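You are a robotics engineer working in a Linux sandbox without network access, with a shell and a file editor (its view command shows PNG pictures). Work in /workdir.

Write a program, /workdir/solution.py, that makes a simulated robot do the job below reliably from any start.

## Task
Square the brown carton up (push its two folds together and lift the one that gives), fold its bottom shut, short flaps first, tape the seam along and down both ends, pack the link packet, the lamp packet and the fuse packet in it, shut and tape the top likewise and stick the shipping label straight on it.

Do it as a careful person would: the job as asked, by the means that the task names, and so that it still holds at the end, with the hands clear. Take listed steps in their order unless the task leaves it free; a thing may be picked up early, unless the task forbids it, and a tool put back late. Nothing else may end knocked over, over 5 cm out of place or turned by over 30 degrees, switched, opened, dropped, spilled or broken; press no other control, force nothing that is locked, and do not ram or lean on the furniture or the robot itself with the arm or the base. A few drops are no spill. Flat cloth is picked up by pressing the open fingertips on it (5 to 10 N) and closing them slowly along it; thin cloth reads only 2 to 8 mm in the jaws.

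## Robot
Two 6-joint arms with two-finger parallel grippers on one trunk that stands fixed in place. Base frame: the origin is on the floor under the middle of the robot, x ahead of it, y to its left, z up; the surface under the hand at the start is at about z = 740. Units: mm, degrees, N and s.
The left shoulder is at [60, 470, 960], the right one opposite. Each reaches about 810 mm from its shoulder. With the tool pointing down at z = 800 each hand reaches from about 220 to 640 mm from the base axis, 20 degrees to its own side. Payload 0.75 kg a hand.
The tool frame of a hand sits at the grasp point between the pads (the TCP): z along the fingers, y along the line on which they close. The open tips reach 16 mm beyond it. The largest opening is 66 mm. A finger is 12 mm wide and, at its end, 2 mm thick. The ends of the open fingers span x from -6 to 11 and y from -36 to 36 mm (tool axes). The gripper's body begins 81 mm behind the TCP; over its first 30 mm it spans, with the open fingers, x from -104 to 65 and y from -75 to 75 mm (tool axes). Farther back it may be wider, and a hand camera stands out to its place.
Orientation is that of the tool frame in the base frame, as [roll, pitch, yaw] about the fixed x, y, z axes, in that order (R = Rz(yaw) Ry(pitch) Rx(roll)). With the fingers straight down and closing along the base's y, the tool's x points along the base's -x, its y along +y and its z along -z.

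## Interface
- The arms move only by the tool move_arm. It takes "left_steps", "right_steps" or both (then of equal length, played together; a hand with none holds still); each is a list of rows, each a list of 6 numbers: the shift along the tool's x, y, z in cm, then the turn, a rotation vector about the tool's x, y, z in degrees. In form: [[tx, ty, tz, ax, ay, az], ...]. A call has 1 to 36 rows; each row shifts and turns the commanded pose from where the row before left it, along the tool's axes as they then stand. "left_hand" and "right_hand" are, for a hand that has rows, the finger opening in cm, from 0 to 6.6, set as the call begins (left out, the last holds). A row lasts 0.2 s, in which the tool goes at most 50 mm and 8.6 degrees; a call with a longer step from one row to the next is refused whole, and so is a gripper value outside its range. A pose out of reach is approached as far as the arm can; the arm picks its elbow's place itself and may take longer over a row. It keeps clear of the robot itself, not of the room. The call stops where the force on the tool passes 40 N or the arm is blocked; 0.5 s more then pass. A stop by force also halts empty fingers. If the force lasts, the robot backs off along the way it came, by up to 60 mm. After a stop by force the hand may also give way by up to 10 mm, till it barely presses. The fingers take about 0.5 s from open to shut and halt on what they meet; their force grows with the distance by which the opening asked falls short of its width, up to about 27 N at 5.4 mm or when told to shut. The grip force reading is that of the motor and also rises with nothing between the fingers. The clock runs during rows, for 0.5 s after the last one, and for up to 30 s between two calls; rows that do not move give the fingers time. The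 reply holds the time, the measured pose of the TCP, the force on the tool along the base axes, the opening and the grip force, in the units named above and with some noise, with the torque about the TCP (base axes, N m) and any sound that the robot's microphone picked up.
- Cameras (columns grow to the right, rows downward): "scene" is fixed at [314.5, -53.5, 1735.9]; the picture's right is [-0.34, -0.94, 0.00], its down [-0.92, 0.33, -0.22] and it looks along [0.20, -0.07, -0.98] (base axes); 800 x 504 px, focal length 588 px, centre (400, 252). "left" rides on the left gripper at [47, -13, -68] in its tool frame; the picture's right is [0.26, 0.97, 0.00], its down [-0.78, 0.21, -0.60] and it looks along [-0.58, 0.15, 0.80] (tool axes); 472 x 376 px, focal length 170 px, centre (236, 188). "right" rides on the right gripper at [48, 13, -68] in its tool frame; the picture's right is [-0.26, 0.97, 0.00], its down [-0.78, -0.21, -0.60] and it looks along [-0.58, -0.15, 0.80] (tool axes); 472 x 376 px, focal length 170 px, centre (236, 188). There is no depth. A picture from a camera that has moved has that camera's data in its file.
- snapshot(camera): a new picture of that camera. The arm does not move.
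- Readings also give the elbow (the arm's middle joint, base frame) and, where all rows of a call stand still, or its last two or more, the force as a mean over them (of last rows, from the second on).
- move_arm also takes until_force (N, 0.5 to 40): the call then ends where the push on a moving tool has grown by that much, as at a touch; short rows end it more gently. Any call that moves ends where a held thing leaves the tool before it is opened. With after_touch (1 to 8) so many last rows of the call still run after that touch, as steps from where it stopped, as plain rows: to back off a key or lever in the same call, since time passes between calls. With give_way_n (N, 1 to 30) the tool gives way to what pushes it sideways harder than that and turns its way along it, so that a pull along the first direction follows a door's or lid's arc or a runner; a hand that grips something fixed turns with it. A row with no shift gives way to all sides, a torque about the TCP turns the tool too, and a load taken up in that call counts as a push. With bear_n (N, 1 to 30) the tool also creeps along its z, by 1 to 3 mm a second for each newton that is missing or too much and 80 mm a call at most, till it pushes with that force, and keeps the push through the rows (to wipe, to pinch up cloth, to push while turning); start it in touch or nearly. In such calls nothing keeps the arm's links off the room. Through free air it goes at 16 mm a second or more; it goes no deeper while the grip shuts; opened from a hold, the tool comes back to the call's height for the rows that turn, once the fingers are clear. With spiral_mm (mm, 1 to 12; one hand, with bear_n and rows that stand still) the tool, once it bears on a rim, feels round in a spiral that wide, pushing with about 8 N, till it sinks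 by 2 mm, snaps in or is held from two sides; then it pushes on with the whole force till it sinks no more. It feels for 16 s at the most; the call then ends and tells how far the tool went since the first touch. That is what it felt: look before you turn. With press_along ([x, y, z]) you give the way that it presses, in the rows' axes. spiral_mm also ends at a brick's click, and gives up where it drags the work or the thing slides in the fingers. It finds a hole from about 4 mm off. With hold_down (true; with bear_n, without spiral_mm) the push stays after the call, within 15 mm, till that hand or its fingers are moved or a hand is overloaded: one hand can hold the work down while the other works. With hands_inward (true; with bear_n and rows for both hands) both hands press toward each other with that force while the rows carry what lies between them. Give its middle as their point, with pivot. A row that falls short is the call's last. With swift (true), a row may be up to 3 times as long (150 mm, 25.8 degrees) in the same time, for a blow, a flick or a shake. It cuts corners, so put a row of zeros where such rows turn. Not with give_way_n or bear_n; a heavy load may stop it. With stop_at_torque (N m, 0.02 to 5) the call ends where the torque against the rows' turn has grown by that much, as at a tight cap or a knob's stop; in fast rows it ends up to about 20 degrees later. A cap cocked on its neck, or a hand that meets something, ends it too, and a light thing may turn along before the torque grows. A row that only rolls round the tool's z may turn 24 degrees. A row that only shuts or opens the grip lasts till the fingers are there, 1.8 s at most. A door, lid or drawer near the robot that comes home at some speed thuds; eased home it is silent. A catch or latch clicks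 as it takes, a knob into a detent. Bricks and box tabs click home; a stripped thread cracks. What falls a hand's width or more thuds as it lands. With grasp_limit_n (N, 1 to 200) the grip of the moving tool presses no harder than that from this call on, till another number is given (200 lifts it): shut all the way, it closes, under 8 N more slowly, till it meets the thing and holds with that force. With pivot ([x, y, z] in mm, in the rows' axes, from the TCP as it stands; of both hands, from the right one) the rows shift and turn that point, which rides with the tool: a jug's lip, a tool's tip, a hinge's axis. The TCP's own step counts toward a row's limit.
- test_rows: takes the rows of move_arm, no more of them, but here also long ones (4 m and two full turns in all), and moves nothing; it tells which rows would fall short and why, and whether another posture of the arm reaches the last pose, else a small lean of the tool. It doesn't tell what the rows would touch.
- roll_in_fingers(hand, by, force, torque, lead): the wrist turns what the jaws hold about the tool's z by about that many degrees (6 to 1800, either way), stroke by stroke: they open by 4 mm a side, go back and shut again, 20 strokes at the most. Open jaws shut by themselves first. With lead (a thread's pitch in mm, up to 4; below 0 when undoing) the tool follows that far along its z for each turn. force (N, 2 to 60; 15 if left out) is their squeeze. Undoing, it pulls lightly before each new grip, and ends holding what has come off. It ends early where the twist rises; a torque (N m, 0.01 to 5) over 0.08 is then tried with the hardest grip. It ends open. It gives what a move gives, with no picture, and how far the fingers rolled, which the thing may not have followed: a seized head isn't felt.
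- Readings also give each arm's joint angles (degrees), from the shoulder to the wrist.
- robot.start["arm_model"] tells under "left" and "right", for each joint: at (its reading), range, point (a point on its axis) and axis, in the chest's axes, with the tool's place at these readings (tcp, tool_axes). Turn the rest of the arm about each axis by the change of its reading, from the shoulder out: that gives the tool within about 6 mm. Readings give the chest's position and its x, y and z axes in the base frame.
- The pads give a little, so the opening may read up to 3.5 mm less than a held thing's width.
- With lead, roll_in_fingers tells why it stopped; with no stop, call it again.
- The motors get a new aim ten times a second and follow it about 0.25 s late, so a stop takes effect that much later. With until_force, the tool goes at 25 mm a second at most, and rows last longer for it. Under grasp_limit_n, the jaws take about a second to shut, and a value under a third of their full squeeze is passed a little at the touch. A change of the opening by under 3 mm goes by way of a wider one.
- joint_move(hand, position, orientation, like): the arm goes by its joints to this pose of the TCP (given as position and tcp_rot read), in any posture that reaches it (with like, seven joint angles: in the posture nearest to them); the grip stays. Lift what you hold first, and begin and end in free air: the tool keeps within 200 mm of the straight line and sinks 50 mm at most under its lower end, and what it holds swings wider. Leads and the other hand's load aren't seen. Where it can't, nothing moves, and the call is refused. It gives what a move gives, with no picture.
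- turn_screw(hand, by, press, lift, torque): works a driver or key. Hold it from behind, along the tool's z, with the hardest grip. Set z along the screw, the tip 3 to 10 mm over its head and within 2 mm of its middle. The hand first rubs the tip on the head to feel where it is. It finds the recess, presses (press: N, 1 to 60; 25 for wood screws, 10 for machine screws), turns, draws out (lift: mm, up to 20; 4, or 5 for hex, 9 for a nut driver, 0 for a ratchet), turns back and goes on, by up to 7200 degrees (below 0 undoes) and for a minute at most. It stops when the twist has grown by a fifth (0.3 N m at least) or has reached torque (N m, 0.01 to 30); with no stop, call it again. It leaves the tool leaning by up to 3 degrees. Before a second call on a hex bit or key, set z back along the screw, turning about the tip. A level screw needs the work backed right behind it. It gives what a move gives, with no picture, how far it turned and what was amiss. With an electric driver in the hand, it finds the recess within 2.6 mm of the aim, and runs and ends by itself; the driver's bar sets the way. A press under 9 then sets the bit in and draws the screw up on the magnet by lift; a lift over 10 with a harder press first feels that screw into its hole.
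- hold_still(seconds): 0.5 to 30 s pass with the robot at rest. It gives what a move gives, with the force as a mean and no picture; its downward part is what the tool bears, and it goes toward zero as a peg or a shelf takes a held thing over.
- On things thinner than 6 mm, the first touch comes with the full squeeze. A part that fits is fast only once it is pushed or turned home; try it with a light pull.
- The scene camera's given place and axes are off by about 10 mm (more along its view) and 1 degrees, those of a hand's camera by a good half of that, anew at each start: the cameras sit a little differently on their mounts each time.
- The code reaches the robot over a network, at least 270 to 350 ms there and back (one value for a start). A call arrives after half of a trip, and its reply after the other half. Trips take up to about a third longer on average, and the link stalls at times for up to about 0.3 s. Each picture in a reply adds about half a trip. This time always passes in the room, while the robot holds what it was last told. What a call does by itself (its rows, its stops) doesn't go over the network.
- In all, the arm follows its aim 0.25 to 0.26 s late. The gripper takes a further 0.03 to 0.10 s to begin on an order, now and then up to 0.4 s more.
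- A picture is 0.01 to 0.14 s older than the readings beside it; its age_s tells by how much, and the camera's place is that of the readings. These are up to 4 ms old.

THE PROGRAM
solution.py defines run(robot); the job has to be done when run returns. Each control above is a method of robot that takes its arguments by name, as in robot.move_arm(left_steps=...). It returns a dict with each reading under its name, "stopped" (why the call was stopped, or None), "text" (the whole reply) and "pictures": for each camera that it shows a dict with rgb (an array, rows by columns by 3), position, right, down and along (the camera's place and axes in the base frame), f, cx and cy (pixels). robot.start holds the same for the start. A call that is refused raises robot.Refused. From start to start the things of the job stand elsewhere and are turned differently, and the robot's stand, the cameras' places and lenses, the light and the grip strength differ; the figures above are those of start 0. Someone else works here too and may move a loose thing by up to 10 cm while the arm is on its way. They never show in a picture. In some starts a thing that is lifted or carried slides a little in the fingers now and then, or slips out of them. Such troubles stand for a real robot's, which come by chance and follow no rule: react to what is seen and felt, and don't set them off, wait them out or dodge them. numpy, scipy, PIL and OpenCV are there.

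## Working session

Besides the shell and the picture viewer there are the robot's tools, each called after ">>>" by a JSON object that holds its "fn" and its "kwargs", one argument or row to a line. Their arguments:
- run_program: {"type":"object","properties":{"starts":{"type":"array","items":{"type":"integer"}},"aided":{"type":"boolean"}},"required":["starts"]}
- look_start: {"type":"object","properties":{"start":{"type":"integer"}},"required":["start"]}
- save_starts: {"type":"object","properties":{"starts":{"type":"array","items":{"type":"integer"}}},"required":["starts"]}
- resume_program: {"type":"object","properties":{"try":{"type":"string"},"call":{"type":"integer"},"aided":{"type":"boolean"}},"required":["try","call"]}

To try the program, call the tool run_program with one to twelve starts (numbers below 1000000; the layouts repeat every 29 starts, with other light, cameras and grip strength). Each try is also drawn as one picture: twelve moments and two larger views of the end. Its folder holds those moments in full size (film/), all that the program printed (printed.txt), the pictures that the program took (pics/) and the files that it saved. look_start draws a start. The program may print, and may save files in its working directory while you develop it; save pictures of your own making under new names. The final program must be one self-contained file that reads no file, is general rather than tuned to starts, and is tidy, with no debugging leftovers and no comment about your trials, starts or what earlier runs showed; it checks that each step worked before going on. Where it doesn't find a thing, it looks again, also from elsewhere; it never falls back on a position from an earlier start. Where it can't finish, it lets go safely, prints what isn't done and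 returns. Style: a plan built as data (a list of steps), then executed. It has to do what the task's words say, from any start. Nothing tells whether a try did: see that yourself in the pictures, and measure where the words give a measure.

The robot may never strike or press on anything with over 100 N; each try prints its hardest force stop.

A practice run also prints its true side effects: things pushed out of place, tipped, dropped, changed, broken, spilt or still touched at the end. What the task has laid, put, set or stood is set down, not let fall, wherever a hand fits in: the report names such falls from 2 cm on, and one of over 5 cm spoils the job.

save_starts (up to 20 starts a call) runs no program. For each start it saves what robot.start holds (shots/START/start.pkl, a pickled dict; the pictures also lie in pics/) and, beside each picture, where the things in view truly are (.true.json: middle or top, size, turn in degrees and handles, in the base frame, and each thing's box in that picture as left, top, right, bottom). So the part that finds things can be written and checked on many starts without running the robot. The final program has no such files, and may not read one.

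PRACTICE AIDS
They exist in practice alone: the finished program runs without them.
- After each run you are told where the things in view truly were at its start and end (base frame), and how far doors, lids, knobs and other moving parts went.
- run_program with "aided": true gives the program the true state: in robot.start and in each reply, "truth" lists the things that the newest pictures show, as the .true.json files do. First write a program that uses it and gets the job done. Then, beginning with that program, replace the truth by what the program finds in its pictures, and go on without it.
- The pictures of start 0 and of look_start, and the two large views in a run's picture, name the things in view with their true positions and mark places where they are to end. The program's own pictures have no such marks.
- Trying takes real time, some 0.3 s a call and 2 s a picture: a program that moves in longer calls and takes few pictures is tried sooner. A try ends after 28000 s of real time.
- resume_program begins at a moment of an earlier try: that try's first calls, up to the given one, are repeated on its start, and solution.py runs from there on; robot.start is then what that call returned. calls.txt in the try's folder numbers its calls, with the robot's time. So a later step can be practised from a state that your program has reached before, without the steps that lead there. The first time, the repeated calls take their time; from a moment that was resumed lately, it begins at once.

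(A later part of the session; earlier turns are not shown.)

```bash
cd /workdir && cat src/a_geometry.py src/b_arms.py
```

```text
import collections
import contextlib
import functools
import itertools
import re

import cv2
import numpy as np
from scipy.optimize import least_squares
from scipy.spatial import ConvexHull
from scipy.spatial.transform import Rotation

HANDS = ("left", "right")
TABLE = 740.0
X, Y, Z = np.eye(3)


# ---------------------------------------------------------------- geometry

def unit(v):
    v = np.asarray(v, float)
    return v / np.maximum(np.linalg.norm(v, axis=-1, keepdims=True), 1e-12)


def spin(degrees):
    """Rotation matrix of a rotation vector given in degrees."""
    return cv2.Rodrigues(np.radians(np.asarray(degrees, float)))[0]


def spin_of(R):
    return Rotation.from_matrix(R[:3, :3]).as_rotvec(degrees=True)


def pose(p=(0, 0, 0), R=np.eye(3)):
    T = np.eye(4)
    T[:3, :3], T[:3, 3] = R, p
    return T


def inv(T):
    return pose(-T[:3, :3].T @ T[:3, 3], T[:3, :3].T)


def at(T, points):
    return np.asarray(points, float) @ T[:3, :3].T + T[:3, 3]


def about(point, degrees):
    """The turn by a rotation vector about an axis through a point."""
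    R = spin(degrees)
    return pose(np.asarray(point, float) - R @ point, R)


def on_table(x, y, yaw, z=0.0):
    return pose((x, y, TABLE + z), spin(Z * yaw))


def shifted(T, by):
    return pose(by) @ T


def heading(v):
    return float(np.degrees(np.arctan2(v[1], v[0])))


def wrap(angle, period=360.0):
    return (angle + period / 2) % period - period / 2


def aim(z, x=None, y=None):
    """Axes with the given z, and with x or y as near to the hint as may be."""
    z = unit(z)
    if x is None:
        x = np.cross(y, z)
    x = unit(x - z * np.dot(x, z))
    return np.column_stack([x, np.cross(z, x), z])


def blend(A, B, s):
    turn = spin_of(A[:3, :3].T @ B[:3, :3])
    return pose(A[:3, 3] + s * (B[:3, 3] - A[:3, 3]), A[:3, :3] @ spin(s * turn))


def gap(A, B):
    """Distance and angle between two poses."""
    return np.linalg.norm(A[:3, 3] - B[:3, 3]), np.linalg.norm(spin_of(A[:3, :3].T @ B[:3, :3]))


class Solid:
    """A convex body: its corners, face planes and edges."""

    def __init__(self, points):
        hull = ConvexHull(np.asarray(points, float))
        self.points = hull.points[hull.vertices]
        self.planes, face = np.unique(hull.equations.round(5) + 0.0, axis=0, return_inverse=True)
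        face = face.ravel()
        edges, sides = [], []
        for i, (corners, neighbours) in enumerate(zip(hull.simplices, hull.neighbors)):
            for k, j in enumerate(neighbours):
                if i < j and face[i] != face[j]:
                    edges.append(hull.points[np.delete(corners, k)])
                    sides.append((face[i], face[j]))
        self.edges, self.sides = np.array(edges), np.array(sides)
        self.skin = np.vstack([np.linspace(a, b, int(np.linalg.norm(b - a) / 16) + 2) for a, b in edges])

    def depth(self, points):
        """About how far points lie outside the body; below zero inside."""
        return (points @ self.planes[:, :3].T + self.planes[:, 3]).max(-1)

    def hit(self, eye, rays):
        """How far along each ray the body is met; infinite where it is missed."""
        slope = rays @ self.planes[:, :3].T
        slope[abs(slope) < 1e-9] = 1e-9
        t = -(self.planes[:, :3] @ eye + self.planes[:, 3]) / slope
        enter = np.where(slope < 0, t, 0).max(-1)
        leave = np.where(slope > 0, t, np.inf).min(-1)
        return np.where(enter < leave, enter, np.inf)

    def outline(self, eye):
        facing = self.planes[:, :3] @ eye + self.planes[:, 3] > 0
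        return self.edges[facing[self.sides[:, 0]] != facing[self.sides[:, 1]]]


def block(xs, ys, zs):
    return Solid(list(itertools.product(xs, ys, zs)))


def disc(x, y, radius, zs, n=24):
    turns = np.arange(n) * 2 * np.pi / n
    return Solid([(x + radius * np.cos(a), y + radius * np.sin(a), z) for a in turns for z in zs])


def placed(solids, T):
    return [(solid, T) for solid in solids]


def skin(parts):
    return np.vstack([at(T, solid.skin) for solid, T in parts])


def clearance(parts, others):
    """About how far the edges of some (solid, pose) parts keep from the others."""
    points = skin(parts)
    return min((solid.depth(at(inv(T), points)).min() for solid, T in others), default=np.inf)


def cast(parts, eye, rays):
    """Distance to the nearest of the parts along each ray; infinite where none is met."""
    return np.min([solid.hit(at(inv(T), eye), rays @ T[:3, :3]) for solid, T in parts], 0)


# ---------------------------------------------------------------- arms

class Trouble(Exception):
    """A step did not work."""


JOINTS = [0, 1, 3, 4, 5, 6]
FRICTION = np.array([0.08, 0.65, 0.35, 0.2, 0.2, 0.15])       # degrees that a moving joint trails
LINK_LOADS = ((1, 0.8, (12, 0, 207)), (2, 0.79, (0, 0, 106)), (3, 0.42, (0, 0, 51)),
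              (4, 0.42, (0, 0, 47)), (5, 0.6, (-8, 0, -110)))
SAG = np.array([0, 0.11, 0.13, 0.7, 0.2, 3.0])                 # degrees for each N m of own weight
GIVE = np.array([0.78, 0.13, 0.15, 0.7, 0.4, 3.0])             # degrees for each N m from outside
DOWN = aim(-Z, x=-X)
PARK = {"left": pose((330, 380, 1020), DOWN), "right": pose((330, -560, 1020), DOWN)}
UPRIGHT = np.array([0, 0, 0, 0, 60, 0])
STRIDE = np.array([4.5, 4.5, 6, 13, 11, 16])                   # degrees in a row through free air
OTHER = {"left": "right", "right": "left"}
HEEL, TOE = np.array([10.0, 0.0, 15.0]), np.array([0.0, 0.0, 15.0])   # the tips' two corners
TIP = np.array([5.0, 0.0, 16.0])                               # middle of the fingertips, tool axes
HAND_SOLIDS = [block((-22, 30), (-75, 75), (-112, -81)), block((-30, 30), (-30, 30), (-225, -110)),
               block((-130, -62), (-32, 32), (-165, -105)), block((36, 62), (-26, 26), (-95, -64))]
LINK_SOLIDS = {1: block((-30, 85), (-45, 45), (60, 330)), 2: block((-30, 30), (-45, 45), (-30, 200)),
               3: block((-35, 35), (-40, 40), (0, 120))}
# The table, the robot's own beam, and the back of the table, where the leaflet leans.
FURNITURE = [block((0, 1200), (-1200, 1200), (400, TABLE)), block((-200, 160), (-600, 600), (400, 860)),
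             Solid([(x, y, z) for x, z in ((665, TABLE), (1200, TABLE), (790, 1080), (1200, 1080)) for y in (-560, 20)])]


@functools.cache
def fingers(opening):
    corners = [(0, -1, 15), (10, -1, 15), (0, 1, 15), (10, 1, 15), (-22, 4, -55), (26, 4, -55),
               (-22, 24, -55), (26, 28, -55), (-20, 4, -81), (20, 4, -81), (-20, 22, -81), (20, 22, -81)]
    return [Solid([(x, side * (opening / 2 + y), z) for x, y, z in corners]) for side in (1, -1)]


def finger_end(opening, side):
    """The wedge that a finger's end shows to the cameras."""
    corners = [(0.35, -0.9, 13.7), (9.9, -0.9, 13.7), (0.35, 0.6, 13.7), (9.9, 0.6, 13.7),
               (-11.4, 2.25, -20), (16.6, 2.25, -20), (-11.4, 10, -20), (16.6, 15.5, -20)]
    return Solid([(x, side * (opening / 2 + y), z) for x, y, z in corners])


def tilted(tilt, toward, yaw=None):
    """Tool axes: fingers down, turned by yaw, then leant so that they point toward a heading.

    Without a yaw, the camera ends up under the hand.
    """
    return spin(spin(Z * toward) @ -Y * tilt) @ spin(Z * (toward if yaw is None else yaw)) @ DOWN


def tips_at(point, R, spot=TIP):
    """The tool pose that puts the fingertips, or another spot of the tool, at a place."""
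    return pose(np.asarray(point, float) - R @ spot, R)


def by_hand(moments):
    """Turn a list of {hand: value} into {hand: list of values}."""
    return {name: [moment[name] for moment in moments] for name in moments[0]}


def past_straight(rows):
    """Rows of both arms' joints, changed so that a wrist passes its straight pose in one row of its own."""
    rows[1:-1, :, 4] = np.copysign(np.maximum(abs(rows[1:-1, :, 4]), 11.5), rows[1:-1, :, 4])
    passed = [rows[0]]
    for before, after in zip(rows, rows[1:]):
        crossing = (before * after < 0) & (np.arange(6) == 4)
        passed += [np.where(crossing, after, before)] * bool(crossing.any()) + [after]
    return np.array(passed)


class Arm:
    """One arm: its kinematics, what its readings are off by, and what it was last told."""

    def __init__(self, name, start):
        model = start["arm_model"][name]
        points = np.array(model["point"])
        upper = points[3] - points[1]
        self.name = name
        self.sign = np.sign(model["axis"][0][2])
        self.shoulder = points[1] + np.round(start["chest position"])
        self.upper = np.linalg.norm(upper)
        self.fore = np.linalg.norm(points[5] - points[3])
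        self.hand = np.linalg.norm(model["tcp"] - points[5])
        ahead = spin(Z * self.sign * model["at"][0]) @ X
        self.crook = np.degrees(np.arctan2(upper @ ahead, upper[2])) - model["at"][1]
        self.limits = np.array(model["range"])[JOINTS]
        self.axes = np.array([Z * self.sign, Y, Y, Z * self.sign, Y, Z * self.sign])
        self.links = np.array([self.shoulder, 0 * Z, spin(Y * self.crook) @ Z * self.upper,
                               Z * (self.fore - 100), Z * 100, Z * self.hand])
        self.base, self.offset = np.eye(4), np.zeros(6)
        self.habits = np.column_stack([FRICTION, -np.ones(6), np.zeros(6)])
        self.doubt = np.tile(np.diag([0.15, 0.3, 0.2]) ** 2, (6, 1, 1))
        self.spot, self.held = TIP, []
        self.read(start)
        self.slacken()
        picture = start["pictures"][name]
        self.given_mount = inv(self.told) @ camera_pose(picture)
        self.mount = self.given_mount

    def read(self, reply):
        turn = Rotation.from_euler("xyz", reply[self.name + "_tcp_rot"], degrees=True)
        tool = pose(reply[self.name + "_position"], turn.as_matrix())
        coarse = np.array(reply[self.name + "_joint angles"])[JOINTS]
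        self.q = self.refine(tool, coarse)
        self.opening = reply[self.name + "_gripper_width"]
        self.force = np.array(reply[self.name + "_ft_force"])

    def frames(self, q):
        T, frames = np.eye(4), []
        for link, axis, angle in zip(self.links, self.axes, q):
            T = T @ pose(link, spin(axis * angle))
            frames.append(T)
        return frames

    def jacobian(self, q):
        """Tool shift in mm and turn in degrees for one degree of each joint."""
        frames = self.frames(q)
        axes = np.array([F[:3, :3] @ a for F, a in zip(frames, self.axes)])
        levers = np.array([frames[-1][:3, 3] - F[:3, 3] for F in frames])
        return np.vstack([np.radians(np.cross(axes, levers)).T, axes.T])

    def refine(self, tool, q):
        """Joint readings near q that give this tool reading."""
        for _ in range(3):
            now, J = self.frames(q)[-1], self.jacobian(q)
            miss = np.r_[tool[:3, 3] - now[:3, 3], spin_of(tool[:3, :3] @ now[:3, :3].T)]
            q = q + np.linalg.solve(J.T @ J + 0.3 * np.eye(6), J.T @ miss)
        return q

    def place(self, q):
        """Where the tool truly is at these joint readings."""
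        return self.base @ self.frames(q + self.offset)[-1]

    @property
    def now(self):
        return self.place(self.q)

    @property
    def aimed(self):
        return self.place(self.goal)

    def postures(self, tool):
        """All joint readings, elbow up, that truly put the tool there."""
        T = inv(self.base) @ tool
        wrist = T[:3, 3] - self.hand * T[:3, 2] - self.shoulder
        bend = (wrist @ wrist - self.upper ** 2 - self.fore ** 2) / (2 * self.upper * self.fore)
        if abs(bend) > 1:
            return []
        bend = np.arccos(bend)
        lift = np.arctan2(np.hypot(*wrist[:2]), wrist[2]) - np.arctan2(
            self.fore * np.sin(bend), self.upper + self.fore * np.cos(bend))
        lift, bend, swing = np.degrees(lift), np.degrees(bend), heading(wrist)
        R = (spin(Z * swing) @ spin(Y * (lift + bend))).T @ T[:3, :3]
        found = []
        for way in (1, -1):
            roll, pitch = heading(way * R[:, 2]), way * np.degrees(np.arccos(np.clip(R[2, 2], -1, 1)))
            twist = heading(((spin(Z * roll) @ spin(Y * pitch)).T @ R)[:, 0])
            q = np.array([swing * self.sign, lift - self.crook, bend + self.crook,
                          roll * self.sign, pitch, twist * self.sign]) - self.offset
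            if (q > self.limits[:, 0] + 2).all() and (q < self.limits[:, 1] - 2).all() and q[2] > 20:
                found.append(q)
        return found

    def solve(self, tool, near):
        found = self.postures(tool)
        if not found:
            raise Trouble(f"the {self.name} hand cannot reach {tool[:3, 3].round()}")
        return min(found, key=lambda q: abs(q - near).sum())

    def onward(self, q, tool, most=60):
        """The next joint readings on a way."""
        then = self.solve(tool, q)
        if abs(then - q).max() > most:
            raise Trouble(f"the {self.name} wrist would have to flip")
        return then

    def effort(self, q):
        """How unhandy a posture is: far from the present one, twisted, or near a joint's limit."""
        return abs(q - self.goal).sum() + 3 * abs(q[3]) + 40 * max(0, abs(q).max() - 145)

    def entry(self, way):
        """The handiest posture at the first pose from which the others can be reached in turn, or None."""
        if not all(self.postures(tool) for tool in way):
            return None
        for first in sorted(self.postures(way[0]), key=self.effort):
            with contextlib.suppress(Trouble):
                q = first
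                for start, end in zip(way, way[1:]):
                    rows = int(np.max(np.divide(gap(start, end), (30, 6)))) + 1
                    for row in range(rows):
                        q = self.onward(q, blend(start, end, (row + 1) / rows), 35)
                return first
        return None

    def parts(self, q):
        """The solids of the fingers, the hand, the links and what is held."""
        frames = [self.base @ F for F in self.frames(q + self.offset)]
        return (placed(fingers(round(self.opening)) + HAND_SOLIDS, frames[-1])
                + [(solid, frames[link]) for link, solid in LINK_SOLIDS.items()]
                + [(solid, frames[-1] @ T) for solid, T in self.held])

    def sag(self, q):
        frames, torque = self.frames(q), np.zeros(6)
        for link, mass, centre in LINK_LOADS:
            point = at(frames[link], centre)
            for j, F in enumerate(frames[:link + 1]):
                lever, axis = point - F[:3, 3], F[:3, :3] @ self.axes[j]
                torque[j] += 0.00981 * mass * (lever[0] * axis[1] - lever[1] * axis[0])
        return SAG * torque

    def traits(self):
        """What keeps each joint from its command: friction, weight and a bias. habits are their gains."""
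        return np.column_stack([self.lean, self.sag(self.goal), np.ones(6)])

    def learn(self):
        """Refit the habits to where a move through free air has ended."""
        traits = self.traits()
        spread = np.einsum("jik,jk->ji", self.doubt, traits)
        gain = spread / ((spread * traits).sum(1, keepdims=True) + 0.35 ** 2)
        self.habits = self.habits + gain * np.clip(self.goal - self.q, -1.2, 1.2)[:, None]
        self.doubt = self.doubt - gain[:, :, None] * spread[:, None, :]

    def give(self, q, force, spot):
        """How much further the joints must be sent for a spot of the tool to bear a force."""
        J, lever = self.jacobian(q), self.frames(q)[-1][:3, :3] @ spot
        return GIVE * (np.degrees(J[:3].T @ force) + J[3:].T @ np.cross(lever, force)) / 1000

    def order(self, q):
        """The pose to command so that the soft joints arrive at q and push as they should."""
        bent = self.give(q, self.push, self.spot)
        step = q + bent - self.goal - self.bent
        self.anchored &= abs(q - self.goal).max() < 0.01
        self.lean = np.clip(np.where(abs(step) < 1e-3, 0.7, 1.0) * self.lean + step / 0.25, -1, 1) * (not self.anchored)
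        self.goal, self.bent = q, bent
        return self.frames(q + (self.habits * self.traits()).sum(1) + bent + self.trim)[-1]

    def anchor(self):
        """Aim at where the hand now rests, so that it pushes just as it is told till it is sent elsewhere."""
        if self.postures(self.now):
            self.goal, self.trim, self.anchored = self.q.copy(), np.zeros(6), True

    def slacken(self):
        """At the start and after a stop, the command is only about where the arm stands."""
        self.goal, self.told = self.q.copy(), self.frames(self.q)[-1]
        self.lean, self.trim, self.bent = np.zeros((3, 6))
        self.push, self.known, self.anchored = np.zeros(3), False, False


class Body:
    """Both arms, moved by true tool poses."""

    def __init__(self, robot):
        self.robot = robot
        self.arms = {name: Arm(name, robot.start) for name in HANDS}
        self.left, self.right = self.arms["left"], self.arms["right"]

    def take(self, reply):
        for arm in self.arms.values():
            arm.read(reply)
        return reply["stopped"] or ("out of reach" if "out of reach" in reply["text"] else None)

    def wait(self, seconds=0.5):
        self.take(self.robot.hold_still(seconds=seconds))

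    def hop(self, name, q):
        """Go a short way by the robot's own joint move: it passes a straight wrist, and the command is then known."""
        arm = self.arms[name]
        told = arm.order(q)
        turn = Rotation.from_matrix(told[:3, :3]).as_euler("xyz", degrees=True)
        with contextlib.suppress(self.robot.Refused):
            stopped = self.take(self.robot.joint_move(hand=name, position=told[:3, 3].tolist(),
                                                      orientation=turn.tolist(), like=np.insert(q, 2, 0).tolist()))
            arm.told, arm.known = told, True
            if stopped:
                arm.slacken()
                raise Trouble(f"a move was stopped: {stopped}")

    def obstacles(self):
        """What the arms have to keep clear of, as (solid, pose) parts."""
        return placed(FURNITURE, np.eye(4))

    def routes(self, goals):
        """Ways by the joints to the goals, as rows: the straight one first, then higher and wider ones."""
        ends = {name: (self.arms[name].goal, q) for name, q in goals.items()}
        rise = np.array([0, -9, 0, 0, 0, 0])
        steps = sorted(itertools.product(range(4), repeat=2), key=sum)
        for wide, (first, last) in itertools.product((False, True), steps):
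            stops = []
            for name, (start, end) in ends.items():
                rest = self.arms[name].solve(PARK[name], UPRIGHT)[:3]
                stops.append([start, start + first * rise, *[np.r_[rest, q[3:]] for q in (start, end) if wide],
                              end + last * rise, end])
            stops = np.swapaxes(stops, 0, 1)
            rows = [np.linspace(a, b, int(np.ceil(np.linalg.norm((b - a) / STRIDE, axis=1).max())) + 1)[1:]
                    for a, b in zip(stops, stops[1:])]
            yield dict(zip(goals, np.swapaxes(past_straight(np.vstack([stops[:1], *rows])), 0, 1)))

    def room(self, route, obstacles):
        """By how much a route keeps farther from everything than it has to."""
        kept = []
        for row in zip(*route.values()):
            parts = {name: arm.parts(dict(zip(route, row)).get(name, arm.goal)) for name, arm in self.arms.items()}
            kept.append([clearance(parts[name], obstacles + parts[OTHER[name]]) for name in route])
        kept = np.array(kept)
        away = 3 * np.arange(len(kept))[:, None] - 4
        return (kept - np.minimum(np.minimum(kept[0] + away, kept[-1] + away[::-1]), 22)).min()

    def follow(self, route, **options):
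        """Play a route's rows, with a hop wherever a wrist is about straight."""
        straight = {name: rows[:-1, 4] * rows[1:, 4] < 60 for name, rows in route.items()}
        cuts = np.flatnonzero(np.any(list(straight.values()), 0)) + 1
        for start, end in zip([0, *cuts], [*cuts, None]):
            self.play({name: [(q, np.zeros(3)) for q in rows[start:end]] for name, rows in route.items()}, **options)
            for name in route:
                if end and straight[name][end - 1]:
                    self.hop(name, route[name][end])

    def swing(self, goals, **options):
        """Go through free air by the joints, round what is in the way."""
        obstacles, best = self.obstacles(), (-np.inf, None)
        for route in self.routes(goals):
            best = max(best, (self.room(route, obstacles), route), key=lambda tried: tried[0])
            if best[0] >= 0:
                break
        if best[0] < -14:
            raise Trouble(f"there is no free way for the {' and '.join(goals)} hand")
        for arm in map(self.arms.get, goals):
            arm.trim, arm.push = np.zeros(6), np.zeros(3)
            if not arm.known:
                self.hop(arm.name, arm.goal)
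        self.follow({name: np.array([*rows[:-1], 0.3 * rows[-2:][0] + 0.7 * rows[-1], rows[-1]])
                     for name, rows in best[1].items()}, **options)
        for arm in map(self.arms.get, goals):
            if abs(arm.q - arm.goal).max() > 20:
                arm.slacken()
                raise Trouble(f"the {arm.name} arm has taken another posture")
            if not arm.held:
                arm.learn()

    def park(self, *names):
        goals = {name: self.arms[name].solve(PARK[name], UPRIGHT) for name in names or HANDS}
        goals = {name: q for name, q in goals.items() if abs(q - self.arms[name].goal).max() > 1}
        if goals:
            self.swing(goals)

    def reach(self, left=None, right=None, **options):
        """Swing to the first of a hand's poses, in a posture in which it can go on through the others."""
        goals = {name: self.arms[name].entry(np.reshape(way, (-1, 4, 4)))
                 for name, way in zip(HANDS, (left, right)) if way is not None}
        for name, q in goals.items():
            if q is None:
                raise Trouble(f"the {name} hand cannot reach all that it has to")
        self.swing(goals, **options)

    def move(self, left=None, right=None, push=None, speed=140.0, turn=28.0, rest=0, **options):
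        """Move along straight lines through tool poses; both hands keep in step.

        push gives, for a hand, the force that it is to bear with: one, or one for each pose.
        """
        ways = {}
        for name, way in zip(HANDS, (left, right)):
            arm = self.arms[name]
            if way is not None or name in (push or {}):
                poses = np.reshape(arm.aimed if way is None else way, (-1, 4, 4))
                forces = np.reshape((push or {}).get(name, arm.push), (-1, 3))
                ways[name] = [(arm.aimed, arm.push)] + [(poses[:k + 1][-1], forces[:k + 1][-1])
                                                        for k in range(max(len(poses), len(forces)))]
        legs = max(map(len, ways.values()))
        ways = {name: way + way[-1:] * (legs - len(way)) for name, way in ways.items()}
        track = {name: [(self.arms[name].goal, None)] for name in ways}
        for i in range(1, legs):
            spans = [(*gap(way[i - 1][0], way[i][0]), np.linalg.norm(way[i][1] - way[i - 1][1]))
                     for way in ways.values()]
            rows = max(1, int(np.ceil(np.max(np.divide(spans, (speed, turn, 15))) / 0.2 - 1e-6)))
            for name, way in ways.items():
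                (start, first), (end, last) = way[i - 1:i + 1]
                for share in np.arange(1, rows + 1) / rows:
                    q = self.arms[name].onward(track[name][-1][0], blend(start, end, share))
                    track[name].append((q, first + share * (last - first)))
        self.play({name: goals[1:] + goals[-1:] * rest for name, goals in track.items()}, **options)

    def play(self, track, carrying=False, **options):
        """Send joint goals with their pushes, one for each row. Losing hold ends only a carrying move."""
        done, count = 0, len(next(iter(track.values())))
        for _ in range(count + 3):
            part, rows = range(done, min(count, done + 36)), {}
            for name, goals in track.items():
                arm, steps = self.arms[name], []
                for i in part:
                    q, arm.push = goals[i]
                    told = arm.order(q)
                    step, arm.told = inv(arm.told) @ told, told
                    steps.append(np.r_[step[:3, 3] / 10, spin_of(step)])
                rows[name + "_steps"] = np.array(steps)
            longest = max((np.linalg.norm(r.reshape(-1, 2, 3), axis=2) / (4.95, 8.5)).max() for r in rows.values())
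            extra = {"swift": True} if longest > 1 else {}
            stopped = self.take(self.robot.move_arm(**{k: r.tolist() for k, r in rows.items()}, **options, **extra))
            if not stopped:
                done = part.stop
                if done == count:
                    return
            elif "left the tool" in stopped and not carrying:
                row = re.search(r"row (\d+)", stopped)
                done = part[min(int(row[1]), len(part)) - 1 if row else -1]
                for name in track:
                    self.arms[name].told = self.arms[name].frames(self.arms[name].q)[-1]
            else:
                break
        for name in track:
            self.arms[name].slacken()
        raise Trouble(f"a move was stopped: {stopped}")

    def stay(self, names, rows=1, **options):
        self.play({name: [(self.arms[name].goal, self.arms[name].push)] * rows for name in names}, **options)

    def grip(self, rows=3, limit=None, **openings):
        """Set finger openings, in mm."""
        options = {name + "_hand": width / 10 for name, width in openings.items()}
        if limit:
            options["grasp_limit_n"] = limit
        self.stay(openings, rows, **options)

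    def settle(self, *names, within=2.2, tries=2):
        """Trim the commands of hands in free air till they stand where they were sent."""
        for _ in range(tries):
            late = [self.arms[n] for n in names
                    if np.max(np.divide(gap(self.arms[n].now, self.arms[n].aimed), (1, 0.5))) > within]
            if not late:
                return
            for arm in late:
                miss = arm.goal - arm.q
                arm.trim = arm.trim + 0.8 * miss
                arm.lean = np.where(abs(miss) > 0.1, np.sign(miss), arm.lean) / 0.7
            self.stay([arm.name for arm in late])

    def make_up(self, name):
        """Trim the command of a hand that bears down by what its force reading lacks."""
        arm = self.arms[name]
        arm.trim = arm.trim + arm.give(arm.goal, Z * np.clip((arm.push + arm.force)[2], -8, 8), arm.spot)
        self.stay([name])

    def withdraw(self, *names):
        """Stop pushing, then draw the hands back and up as far as they can go."""
        self.move(push={name: np.zeros(3) for name in names})
        for name in names:
            arm = self.arms[name]
            back = arm.aimed @ pose(-30 * Z)
            for way in ([back, shifted(back, 60 * Z)], [back], [shifted(arm.aimed, 25 * Z)]):
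                with contextlib.suppress(Trouble):
                    self.move(**{name: way}, speed=80)
                    break
```

```bash
cd /workdir && cat src/d_things.py src/f_bench.py src/g_packets.py
```

```text
# ---------------------------------------------------------------- the things

LONG, WIDE, CARD, FLAP = 200.0, 140.0, 3.5, 71.5     # the carton's inner size, board and flaps
WALLS = (("front", LONG, 48.0), ("right", WIDE, 44.0), ("back", LONG, 48.0), ("left", WIDE, 44.0))
WALL_SOLIDS = [block((0, length), (-half, half), (-CARD, 0)) for _, length, half in WALLS]
FLAP_SOLIDS = {end: [block((3, length - 3), (0, end * FLAP), (-CARD, 0)) for _, length, _ in WALLS]
               for end in (-1, 1)}
FLAT_SKEW = 2.2
FLAT_SHAPE = [oblong((-170, 170), (-119, 119))]
PACKETS = {"link": (50.0, 110.0, 35.0), "lamp": (52.0, 85.0, 38.0), "fuse": (45.0, 85.0, 30.0)}
PACKET_SOLIDS = {name: block((-w / 2, w / 2), (-l / 2, l / 2), (0, h)) for name, (w, l, h) in PACKETS.items()}
TABLE_SOLID = block((0, 1000), (-1000, 0), (-0.01, 0))
HOLLOW = block((-101, 101), (-44, 44), (-71, 71))
# The gun lies on its side plate: x toward its head, z up.
HANDLE = Solid([(x, -17 + a * y, 29 + b * z) for x in (-152, -27) for y, z in ((11, 12), (8, 15))
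                for a, b in itertools.product((1, -1), repeat=2)])
TAPE_ROLL, ROLLER = disc(35, 5, 57, (6, 54)), disc(143, -51, 11, (6, 54), 12)
PLATE = Solid([(x, y, z) for z in (0, 5)
               for x, y in ((-42, 21), (69, 20), (149, -51), (144, -59), (0, -40), (-42, -30))])
GUN = [HANDLE, TAPE_ROLL, ROLLER, PLATE]
# The label on its feeder: x along the label, away from the end that stands out.
FEEDER_TOP = 75.0
LABEL, FEEDER = block((-50, 50), (-30, 30), (-0.3, 0.3)), block((-28, 92), (-60, 60), (-FEEDER_TOP, -0.5))


def carton_parts(T, skew=FLAT_SKEW, bottom=(0, 0, 0, 0), top=(0, 0, 0, 0)):
    """Walls, bottom flaps and top flaps. T lies on the front wall's outer face, y toward the top."""
    hinge, walls = T @ pose((-LONG / 2, 0, CARD)), []
    for (_, length, _), bend in zip(WALLS, (skew, 180 - skew) * 2):
        walls.append(hinge)
        hinge = hinge @ pose(X * length, spin(-Y * bend))
    parts = list(zip(WALL_SOLIDS, walls))
    for end, angles in ((-1, bottom), (1, top)):
        parts += [(solid, wall @ pose(Y * end * half, spin(X * end * angle)))
                  for solid, wall, (_, _, half), angle in zip(FLAP_SOLIDS[end], walls, WALLS, angles)]
    return parts


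# A carton's state: where its middle is, its yaw, its roll about its length, its skew, its flaps.
PLACE, ROLL, SKEW, FLAPS = slice(0, 3), 3, 4, {-1: slice(5, 9), 1: slice(9, 13)}


def carton_model(state):
    """The pose of the middle of a carton that rests on the table, and its parts."""
    skew = np.radians(state[SKEW])
    middle = on_table(*state[PLACE]) @ pose(R=spin(X * state[ROLL]))
    corner = pose((-WIDE / 2 * np.cos(skew), 0, -CARD - WIDE / 2 * np.sin(skew)))
    parts = carton_parts(middle @ corner, state[SKEW], state[FLAPS[-1]], state[FLAPS[1]])
    lift = pose(Z * (TABLE - min(at(T, solid.points)[:, 2].min() for solid, T in parts)))
    return lift @ middle, [(solid, lift @ T) for solid, T in parts]


def carton_shape(state):
    """The carton's parts with its hollow filled in when it stands, as that is too dark to see through."""
    middle, parts = carton_model(state)
    return parts + [(HOLLOW, middle)] * bool(abs(state[ROLL]) > 45)


FLAT_PARTS = carton_parts(pose(-WIDE / 2 * X))


def flat_parts(place):
    T = on_table(*place)
    return [(solid, T @ part) for solid, part in FLAT_PARTS]


def flat_state(place):
    return np.r_[place, 0, FLAT_SKEW, np.zeros(8)]


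def with_flaps(state, end, angle):
    """The state with one end's long flaps at an angle and its short ones folded in."""
    state = state.copy()
    state[FLAPS[end]] = angle, max(angle, 75), angle, max(angle, 75)
    return state


def parts_of(name, place):
    if name == "label":
        return placed([LABEL, FEEDER], on_table(*place, FEEDER_TOP))
    return placed(GUN if name == "gun" else [PACKET_SOLIDS[name]], on_table(*place))


def find_flat(views):
    return search(views, "card", 10, FLAT_SHAPE, np.arange(-175, 5, 5), ((200, 800), (-600, 300)))[0]


def find_packet(views, name):
    """How well a packet is seen, and where. The same goes for the next two."""
    width, length, height = PACKETS[name]
    shape = [oblong((-width / 2, width / 2), (-length / 2, length / 2))]
    guesses = search(views, name, height, shape, np.arange(-90, 90, 7.5), ((180, 760), (-420, 420)), "table card")
    return best_fit(views, lambda p: parts_of(name, p), guesses[:2], (10, 10, 6), name)


def find_gun(views):
    shape = [cv2.convexHull(np.float32(solid.points[:, :2]))[:, 0] for solid in GUN[:2]]
    guesses = search(views, "red tape", 48, shape, np.arange(-180, 180, 6), ((200, 800), (-780, -250)), "table card")
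    return best_fit(views, lambda p: parts_of("gun", p)[:2], guesses[:2], (10, 10, 4), "red tape", None)


def find_label(views):
    guesses = search(views, "white", FEEDER_TOP, [oblong((-50, 50), (-30, 30))], np.arange(-60, 61, 5),
                     ((380, 760), (-100, 260)), "dark")
    share, place = best_fit(views, lambda p: parts_of("label", p)[:1], guesses, (10, 10, 4), "white", "dark")
    return 1.5 * share, fit(views, lambda p: parts_of("label", p)[:1], place, (10, 10, 4), "white", None)[1]


FINDERS = {"gun": find_gun, "label": find_label,
           **{name: functools.partial(find_packet, name=name) for name in PACKETS}}


# ---------------------------------------------------------------- the bench

SURVEY = {"left": ((430, 150, 920, 45, -135, -135), (440, 70, 940, 45, -60, -60), (400, -30, 900, 30, -60, -90),
                   (340, 210, 930, 45, -60, 135), (500, -30, 910, 45, -90, 90), (310, -100, 930, 30, -60, 45)),
          "right": ((460, -470, 970, 30, -105, 120), (330, -260, 920, 30, -15, 45), (420, -20, 920, 30, -30, 30),
                    (460, -370, 920, 30, 60, -105), (390, -40, 910, 15, 150, -45), (420, -200, 910, 30, 165, -90))}
# Places from which a hand's camera overlooks its side of the table.
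LOOKOUTS = {"left": ((320, 190, 1010, 0, 0, 0), (400, 230, 1020, 10, -90, -70), (310, 20, 1060, 0, 0, -20)),
            "right": ((330, -480, 1000, 0, 0, 0), (440, -440, 1020, 15, 90, 80), (420, -640, 980, 0, 0, 60))}


class Bench(Body):
    """The robot with its cameras, and what it knows of the things on the table."""

    def __init__(self, robot):
        super().__init__(robot)
        self.balance, self.places, self.taken = {}, {}, {}
        self.scene = self.table = self.carton = None
        self.surveys, self.creased = 0, set()

    def things(self, *but):
        """The solids of what lies on the table; the carton is taken as one lump."""
        parts = [part for name, place in self.places.items() if name not in but for part in parts_of(name, place)]
        if "carton" not in but:
            corners = np.vstack([at(T, solid.points) for solid, T in carton_model(self.carton)[1]])
            parts.append((Solid(corners), np.eye(4)))
        return parts

    def obstacles(self):
        if self.carton is None:
            return super().obstacles() + [(FURNITURE[0], pose(Z * 90))]
        return super().obstacles() + self.things()

    def let_go(self, hand, opening):
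        self.grip(**{hand: opening})
        self.arms[hand].held = []
        self.taken.pop(hand, None)

    def look(self, name):
        view = View(name, self.robot.snapshot(camera=name)["pictures"][name], self.balance.get(name))
        self.balance[name] = view.balance
        if name in HANDS:
            arm = self.arms[name]
            arm.q = view.q = arm.refine(view.given @ inv(arm.given_mount), arm.q)
            view.camera = arm.now @ arm.mount
        elif self.scene is not None:
            view.camera = self.scene
        if self.scene is not None:
            for arm in self.arms.values():
                view.blockers += arm.parts(arm.q)[:2 if arm.name == name else None]
        return view

    def views(self, *names):
        return [self.look(name) for name in ("scene",) + names]

    def survey(self):
        """Look at the table from many places and calibrate arms and cameras on it."""
        self.scene = self.carton = None
        self.park()
        views = self.views(*HANDS)
        for name in HANDS:
            for stand in SURVEY[name]:
                tool = pose(stand[:3] + Z * 15 * self.surveys, tilted(*stand[3:]))
                self.swing({name: self.arms[name].solve(tool, UPRIGHT)})
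                views.append(self.look(name))
            self.park(name)
        self.surveys += 1
        places, shares = calibrate(self, views)
        if np.percentile(shares, 20) < 0.3 or np.median(shares) < 0.5:
            raise Trouble("the pictures of the flat carton do not agree")
        self.scene, self.table = views[0].camera, on_table(*places["table"])
        self.carton = flat_state(places["carton"])
        self.find(*FINDERS)

    def seek(self, hands, judge):
        """Judge pictures from where the hands are, then from elsewhere, till judge is content."""
        if judge(self.views(*hands)):
            return True
        free = [name for name in hands if not self.arms[name].held and not self.arms[name].push.any()]
        for stands in zip(*(LOOKOUTS[name] for name in free)):
            self.reach(**{name: pose(stand[:3], tilted(*stand[3:])) for name, stand in zip(free, stands)},
                       **{name + "_hand": 6.6 for name in free})
            if judge(self.views(*hands)):
                return True
        return False

    def find(self, *names, hands=HANDS):
        """Look where packets, gun or label are now."""
        missing = list(names)

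        def judge(views):
            for name in list(missing):
                share, place = FINDERS[name](views)
                if share > 0.3:
                    self.places[name] = place
                    missing.remove(name)
            return not missing

        if not self.seek(hands, judge):
            raise Trouble("cannot find the " + " or the ".join(missing))

    def locate(self, *hands, skew=2.0, flaps=None, rolls=()):
        """Look where the carton is now and how it is bent; gives how far it is from where it was thought.

        skew and flaps tell how unsure those angles are; rolls are other ways in which it may stand.
        """
        before = self.carton
        spread = np.r_[14, 14, 4, 0, skew, np.zeros(8)]
        spread[FLAPS[self.upper_end]] = flaps or 0

        def judge(views):
            guesses = [np.r_[before[PLACE], roll, before[SKEW:]] for roll in (before[ROLL], *rolls)]
            how = (spread, "card tape", "table grey")
            share, state = best_fit(views, carton_shape, guesses, *how)
            if share < 0.75:
                if self.upper_end in self.creased and flaps:
                    guesses += [with_flaps(before, self.upper_end, angle) for angle in (15, 50, 90)]
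                guesses = [state] + [align(views, carton_shape, guess, *how) for guess in guesses] if skew else []
                guesses += [flat_state(find_flat(views))] * int(before[ROLL] == 0)
                share, state = best_fit(views, carton_shape, guesses, *how)
            if share > 0.35:
                state[SKEW + 1:] = np.minimum(state[SKEW + 1:], 90)
                self.carton = state if 7 < state[SKEW] < 168 else flat_state(state[PLACE])
            return share > 0.35

        if not self.seek(hands, judge):
            raise Trouble("cannot make out the carton")
        return np.linalg.norm((self.carton - before)[PLACE] * (1, 1, 2))

    @property
    def upper_end(self):
        """-1 while the carton's bottom is up, else 1."""
        return -1 if self.carton[ROLL] < 0 else 1

    @property
    def middle(self):
        return carton_model(self.carton)[0]

    @property
    def rim(self):
        """The middle of the upper long hinges' plane: x to the right along the seam, y away, z up."""
        return pose(self.middle[:3, 3] + 48 * Z, spin(Z * self.carton[2]))


# ---------------------------------------------------------------- the packets

WORK_ZONE = block((0, 900), (-800, 118), (TABLE, TABLE + 175))
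BEDS = {"link": (30.0, 7.0), "lamp": (-30.0, 7.0), "fuse": (0.0, 44.0)}    # along the carton, and height
DARKEST = {"link": -1.7, "lamp": -0.85, "fuse": -0.85}     # darker than this, shaded card has a packet's colour


def raised(tool, height):
    """The same pose with the fingertips at a height over the table."""
    return shifted(tool, Z * (TABLE + height - at(tool, TIP)[2]))


def moving_holds(name, side=0):
    """Tool poses on a packet for carrying it about, the handiest first; side leans them across it."""
    return [tips_at((0, 0, PACKETS[name][2] - 19 + abs(side) / 6), spin(Y * side) @ tilted(tilt, toward))
            for tilt in (0, 20, -20, 38, -38, 50, 59) for toward in (90, -90)]


def packing_holds(name):
    """Shallow holds near one end, with which the hand fits between the carton's flaps."""
    hold = tips_at((0, 21, PACKETS[name][2] - 12), tilted(0, 90))
    return [hold, pose(R=spin(Z * 180)) @ hold]


def open_hand(tool, opening=66):
    return placed(fingers(opening) + HAND_SOLIDS, tool)


class Packing(Bench):
    """Moving the packets out of the way, and into the carton."""

    def can_take(self, hand, tool, others):
        """Whether an open hand can come down to this pose between the other things."""
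        return (all(self.arms[hand].postures(shifted(tool, step)) for step in (0 * Z, 65 * Z, 8 * X))
                and clearance(open_hand(tool), others + placed(FURNITURE, np.eye(4))) > 3
                and self.arms[hand].entry([shifted(tool, 65 * Z), tool]) is not None)

    def awkward(self, name, place, others):
        """0 for a packet that lies aside, ready for packing; 1 if the left hand can take it with ease; else 2."""
        T, zones = on_table(*place), [(WORK_ZONE, np.eye(4)), (LEFT_LANE, on_table(*self.stations["flat"]))]
        if clearance(parts_of(name, place), zones) > 0 and any(
                self.can_take("left", T @ hold, others + zones[:1]) for hold in packing_holds(name)):
            return 0
        return 1 if any(self.can_take("left", T @ hold, others) for hold in moving_holds(name)[:6]) else 2

    def free_places(self, name, others):
        """Places with room for a packet and fingers: those at the far left first, from the robot outward."""
        for gap_wanted, across, turn, along in itertools.product(
                (22, 17), range(-50, -420, -20), (0, 90), range(22, 330, 8)):
            T = self.table @ pose((along + turn / 4, across + turn / 5, 0), spin(Z * turn))
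            place = np.r_[T[:2, 3], heading(T[:, 0])]
            if clearance(parts_of(name, place), others) > gap_wanted:
                yield place

    def next_shift(self, levels):
        """A packet, hand, hold and new place with which the table gets tidier or, failing that, the row closer."""
        for closing, side, wanted, name in itertools.product((False, True), (0, 14, -14), (0, 1), levels):
            if levels[name] + wanted if closing else levels[name] <= wanted:
                continue
            others, T = self.things(name), on_table(*self.places[name])
            holds = [(hand, hold) for hold in moving_holds(name, side) for hand in HANDS[:1 + wanted]
                     if self.can_take(hand, T @ hold, others)][:4]
            for place in self.free_places(name, others) if holds else ():
                if closing and place[0] > T[0, 3] - 12 or self.awkward(name, place, others) > wanted:
                    continue
                for (hand, hold), turn in itertools.product(holds, (0, 180)):
                    if self.can_take(hand, on_table(*place + turn * Z) @ hold, others):
                        return name, hand, hold, place + turn * Z
        raise Trouble("there is no way to move the packets aside")

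    def make_room(self):
        """Lay the packets that are still loose at the left, out of the carton's way."""
        loose = [name for name in PACKETS if name not in self.packed]
        for _ in range(10):
            self.park()
            self.find(*loose)
            levels = {name: self.awkward(name, self.places[name], self.things(name, "carton")) for name in loose}
            if not any(levels.values()):
                return
            name, hand, hold, place = self.next_shift(levels)
            self.pick_packet(name, hand, hold)
            self.set_packet(name, hand, place)
        raise Trouble("the packets are still in the way")

    def pick_packet(self, name, hand, hold):
        arm, thought = self.arms[hand], self.places[name]
        tool = on_table(*thought) @ hold
        self.reach(**{hand: [shifted(tool, 65 * Z), tool], hand + "_hand": 6.6})
        self.find(name, hands=(hand,))
        place = self.places[name]
        place[2] = thought[2] + wrap(place[2] - thought[2], 180)
        if np.linalg.norm(place - thought) > 15:
            raise Trouble(f"the {name} packet has moved")
        tool = on_table(*place) @ hold
        self.move(**{hand: shifted(tool, 28 * Z)})
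        self.settle(hand)
        self.move(**{hand: tool}, speed=60)
        self.grip(6, 18, **{hand: 0})
        if abs(arm.opening + 1.5 - PACKETS[name][0]) > 5:
            raise Trouble(f"the {name} packet is not in the fingers")
        arm.held, self.taken[hand] = [(PACKET_SOLIDS[name], inv(hold))], (name, self.places.pop(name))
        self.move(**{hand: shifted(tool, 65 * Z)}, speed=90, carrying=True)

    def still_holding(self, hand, width):
        if abs(self.arms[hand].opening - width) > 8:
            raise Trouble(f"the {self.taken[hand][0]} has slipped out of the fingers")

    def set_packet(self, name, hand, place):
        tool = on_table(*place, 1) @ inv(self.arms[hand].held[0][1])
        self.reach(**{hand: [shifted(tool, 65 * Z), tool]}, carrying=True)
        self.still_holding(hand, PACKETS[name][0])
        self.move(**{hand: tool}, speed=70, carrying=True)
        self.let_go(hand, PACKETS[name][0] + 12)
        self.places[name] = place
        self.move(**{hand: shifted(tool, 65 * Z)})

    def way_in(self, name):
        """Tool poses that bring a packet, low end first, from over the carton down to its bed."""
        def over(x, side):
            lean = pose(R=spin(-Y * side) @ spin(X * 15))
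            lowest, tips = at(lean, PACKET_SOLIDS[name].points)[:, 2].min(), at(lean @ hold, TIP)
            return on_table(*self.carton[PLACE]) @ pose((x, 25 - tips[1], height - lowest)) @ lean @ hold

        (along, height), hold = BEDS[name], packing_holds(name)[0]
        bed = over(along, 6 * np.sign(along))
        return [raised(over(-15, 6), 225), raised(bed, 125), bed]

    def seen_inside(self, name):
        """Whether a packet shows in the carton."""
        floor = [(block((-85, 85), (-55, 55), (30, 70)), on_table(*self.carton[PLACE]))]
        mouth = [(block((-100, 100), (-70, 70), (170, 171)), floor[0][1])]
        for view in self.views("left"):
            distance = np.linalg.norm(view.camera[:3, 3] - floor[0][1][:3, 3])
            seen = view.shows(name) * (view.tone[..., 2] > DARKEST[name])
            if (seen * view.cover(floor) * view.cover(mouth)).sum() * (distance / view.f) ** 2 > 500:
                return True
        return False

    def seen_outside(self, name):
        share, place = find_packet(self.views("left"), name)
        return share > 0.3 and np.linalg.norm((place - self.carton[PLACE])[:2]) > 110

    def pack(self, name):
        self.park()
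        if self.seen_outside(name) or not self.seen_inside(name):
            self.make_room()
            T, others = on_table(*self.places[name]), self.things(name)
            holds = [hold for hold in packing_holds(name) if self.can_take("left", T @ hold, others)]
            if not holds:
                raise Trouble(f"there is no room to take the {name} packet")
            self.pick_packet(name, "left", holds[0])
            self.locate()
            self.reach(left=self.way_in(name), carrying=True)
            self.still_holding("left", PACKETS[name][0])
            self.locate("left")
            way = self.way_in(name)
            self.move(left=way[0], carrying=True)
            self.settle("left")
            self.move(left=way[1:], speed=60, carrying=True)
            self.let_go("left", PACKETS[name][0] + 10)
            self.move(left=way[1::-1], speed=90)
            if not self.seen_inside(name):
                raise Trouble(f"the {name} packet does not show in the carton")
        self.packed.append(name)
        self.places.pop(name, None)
```

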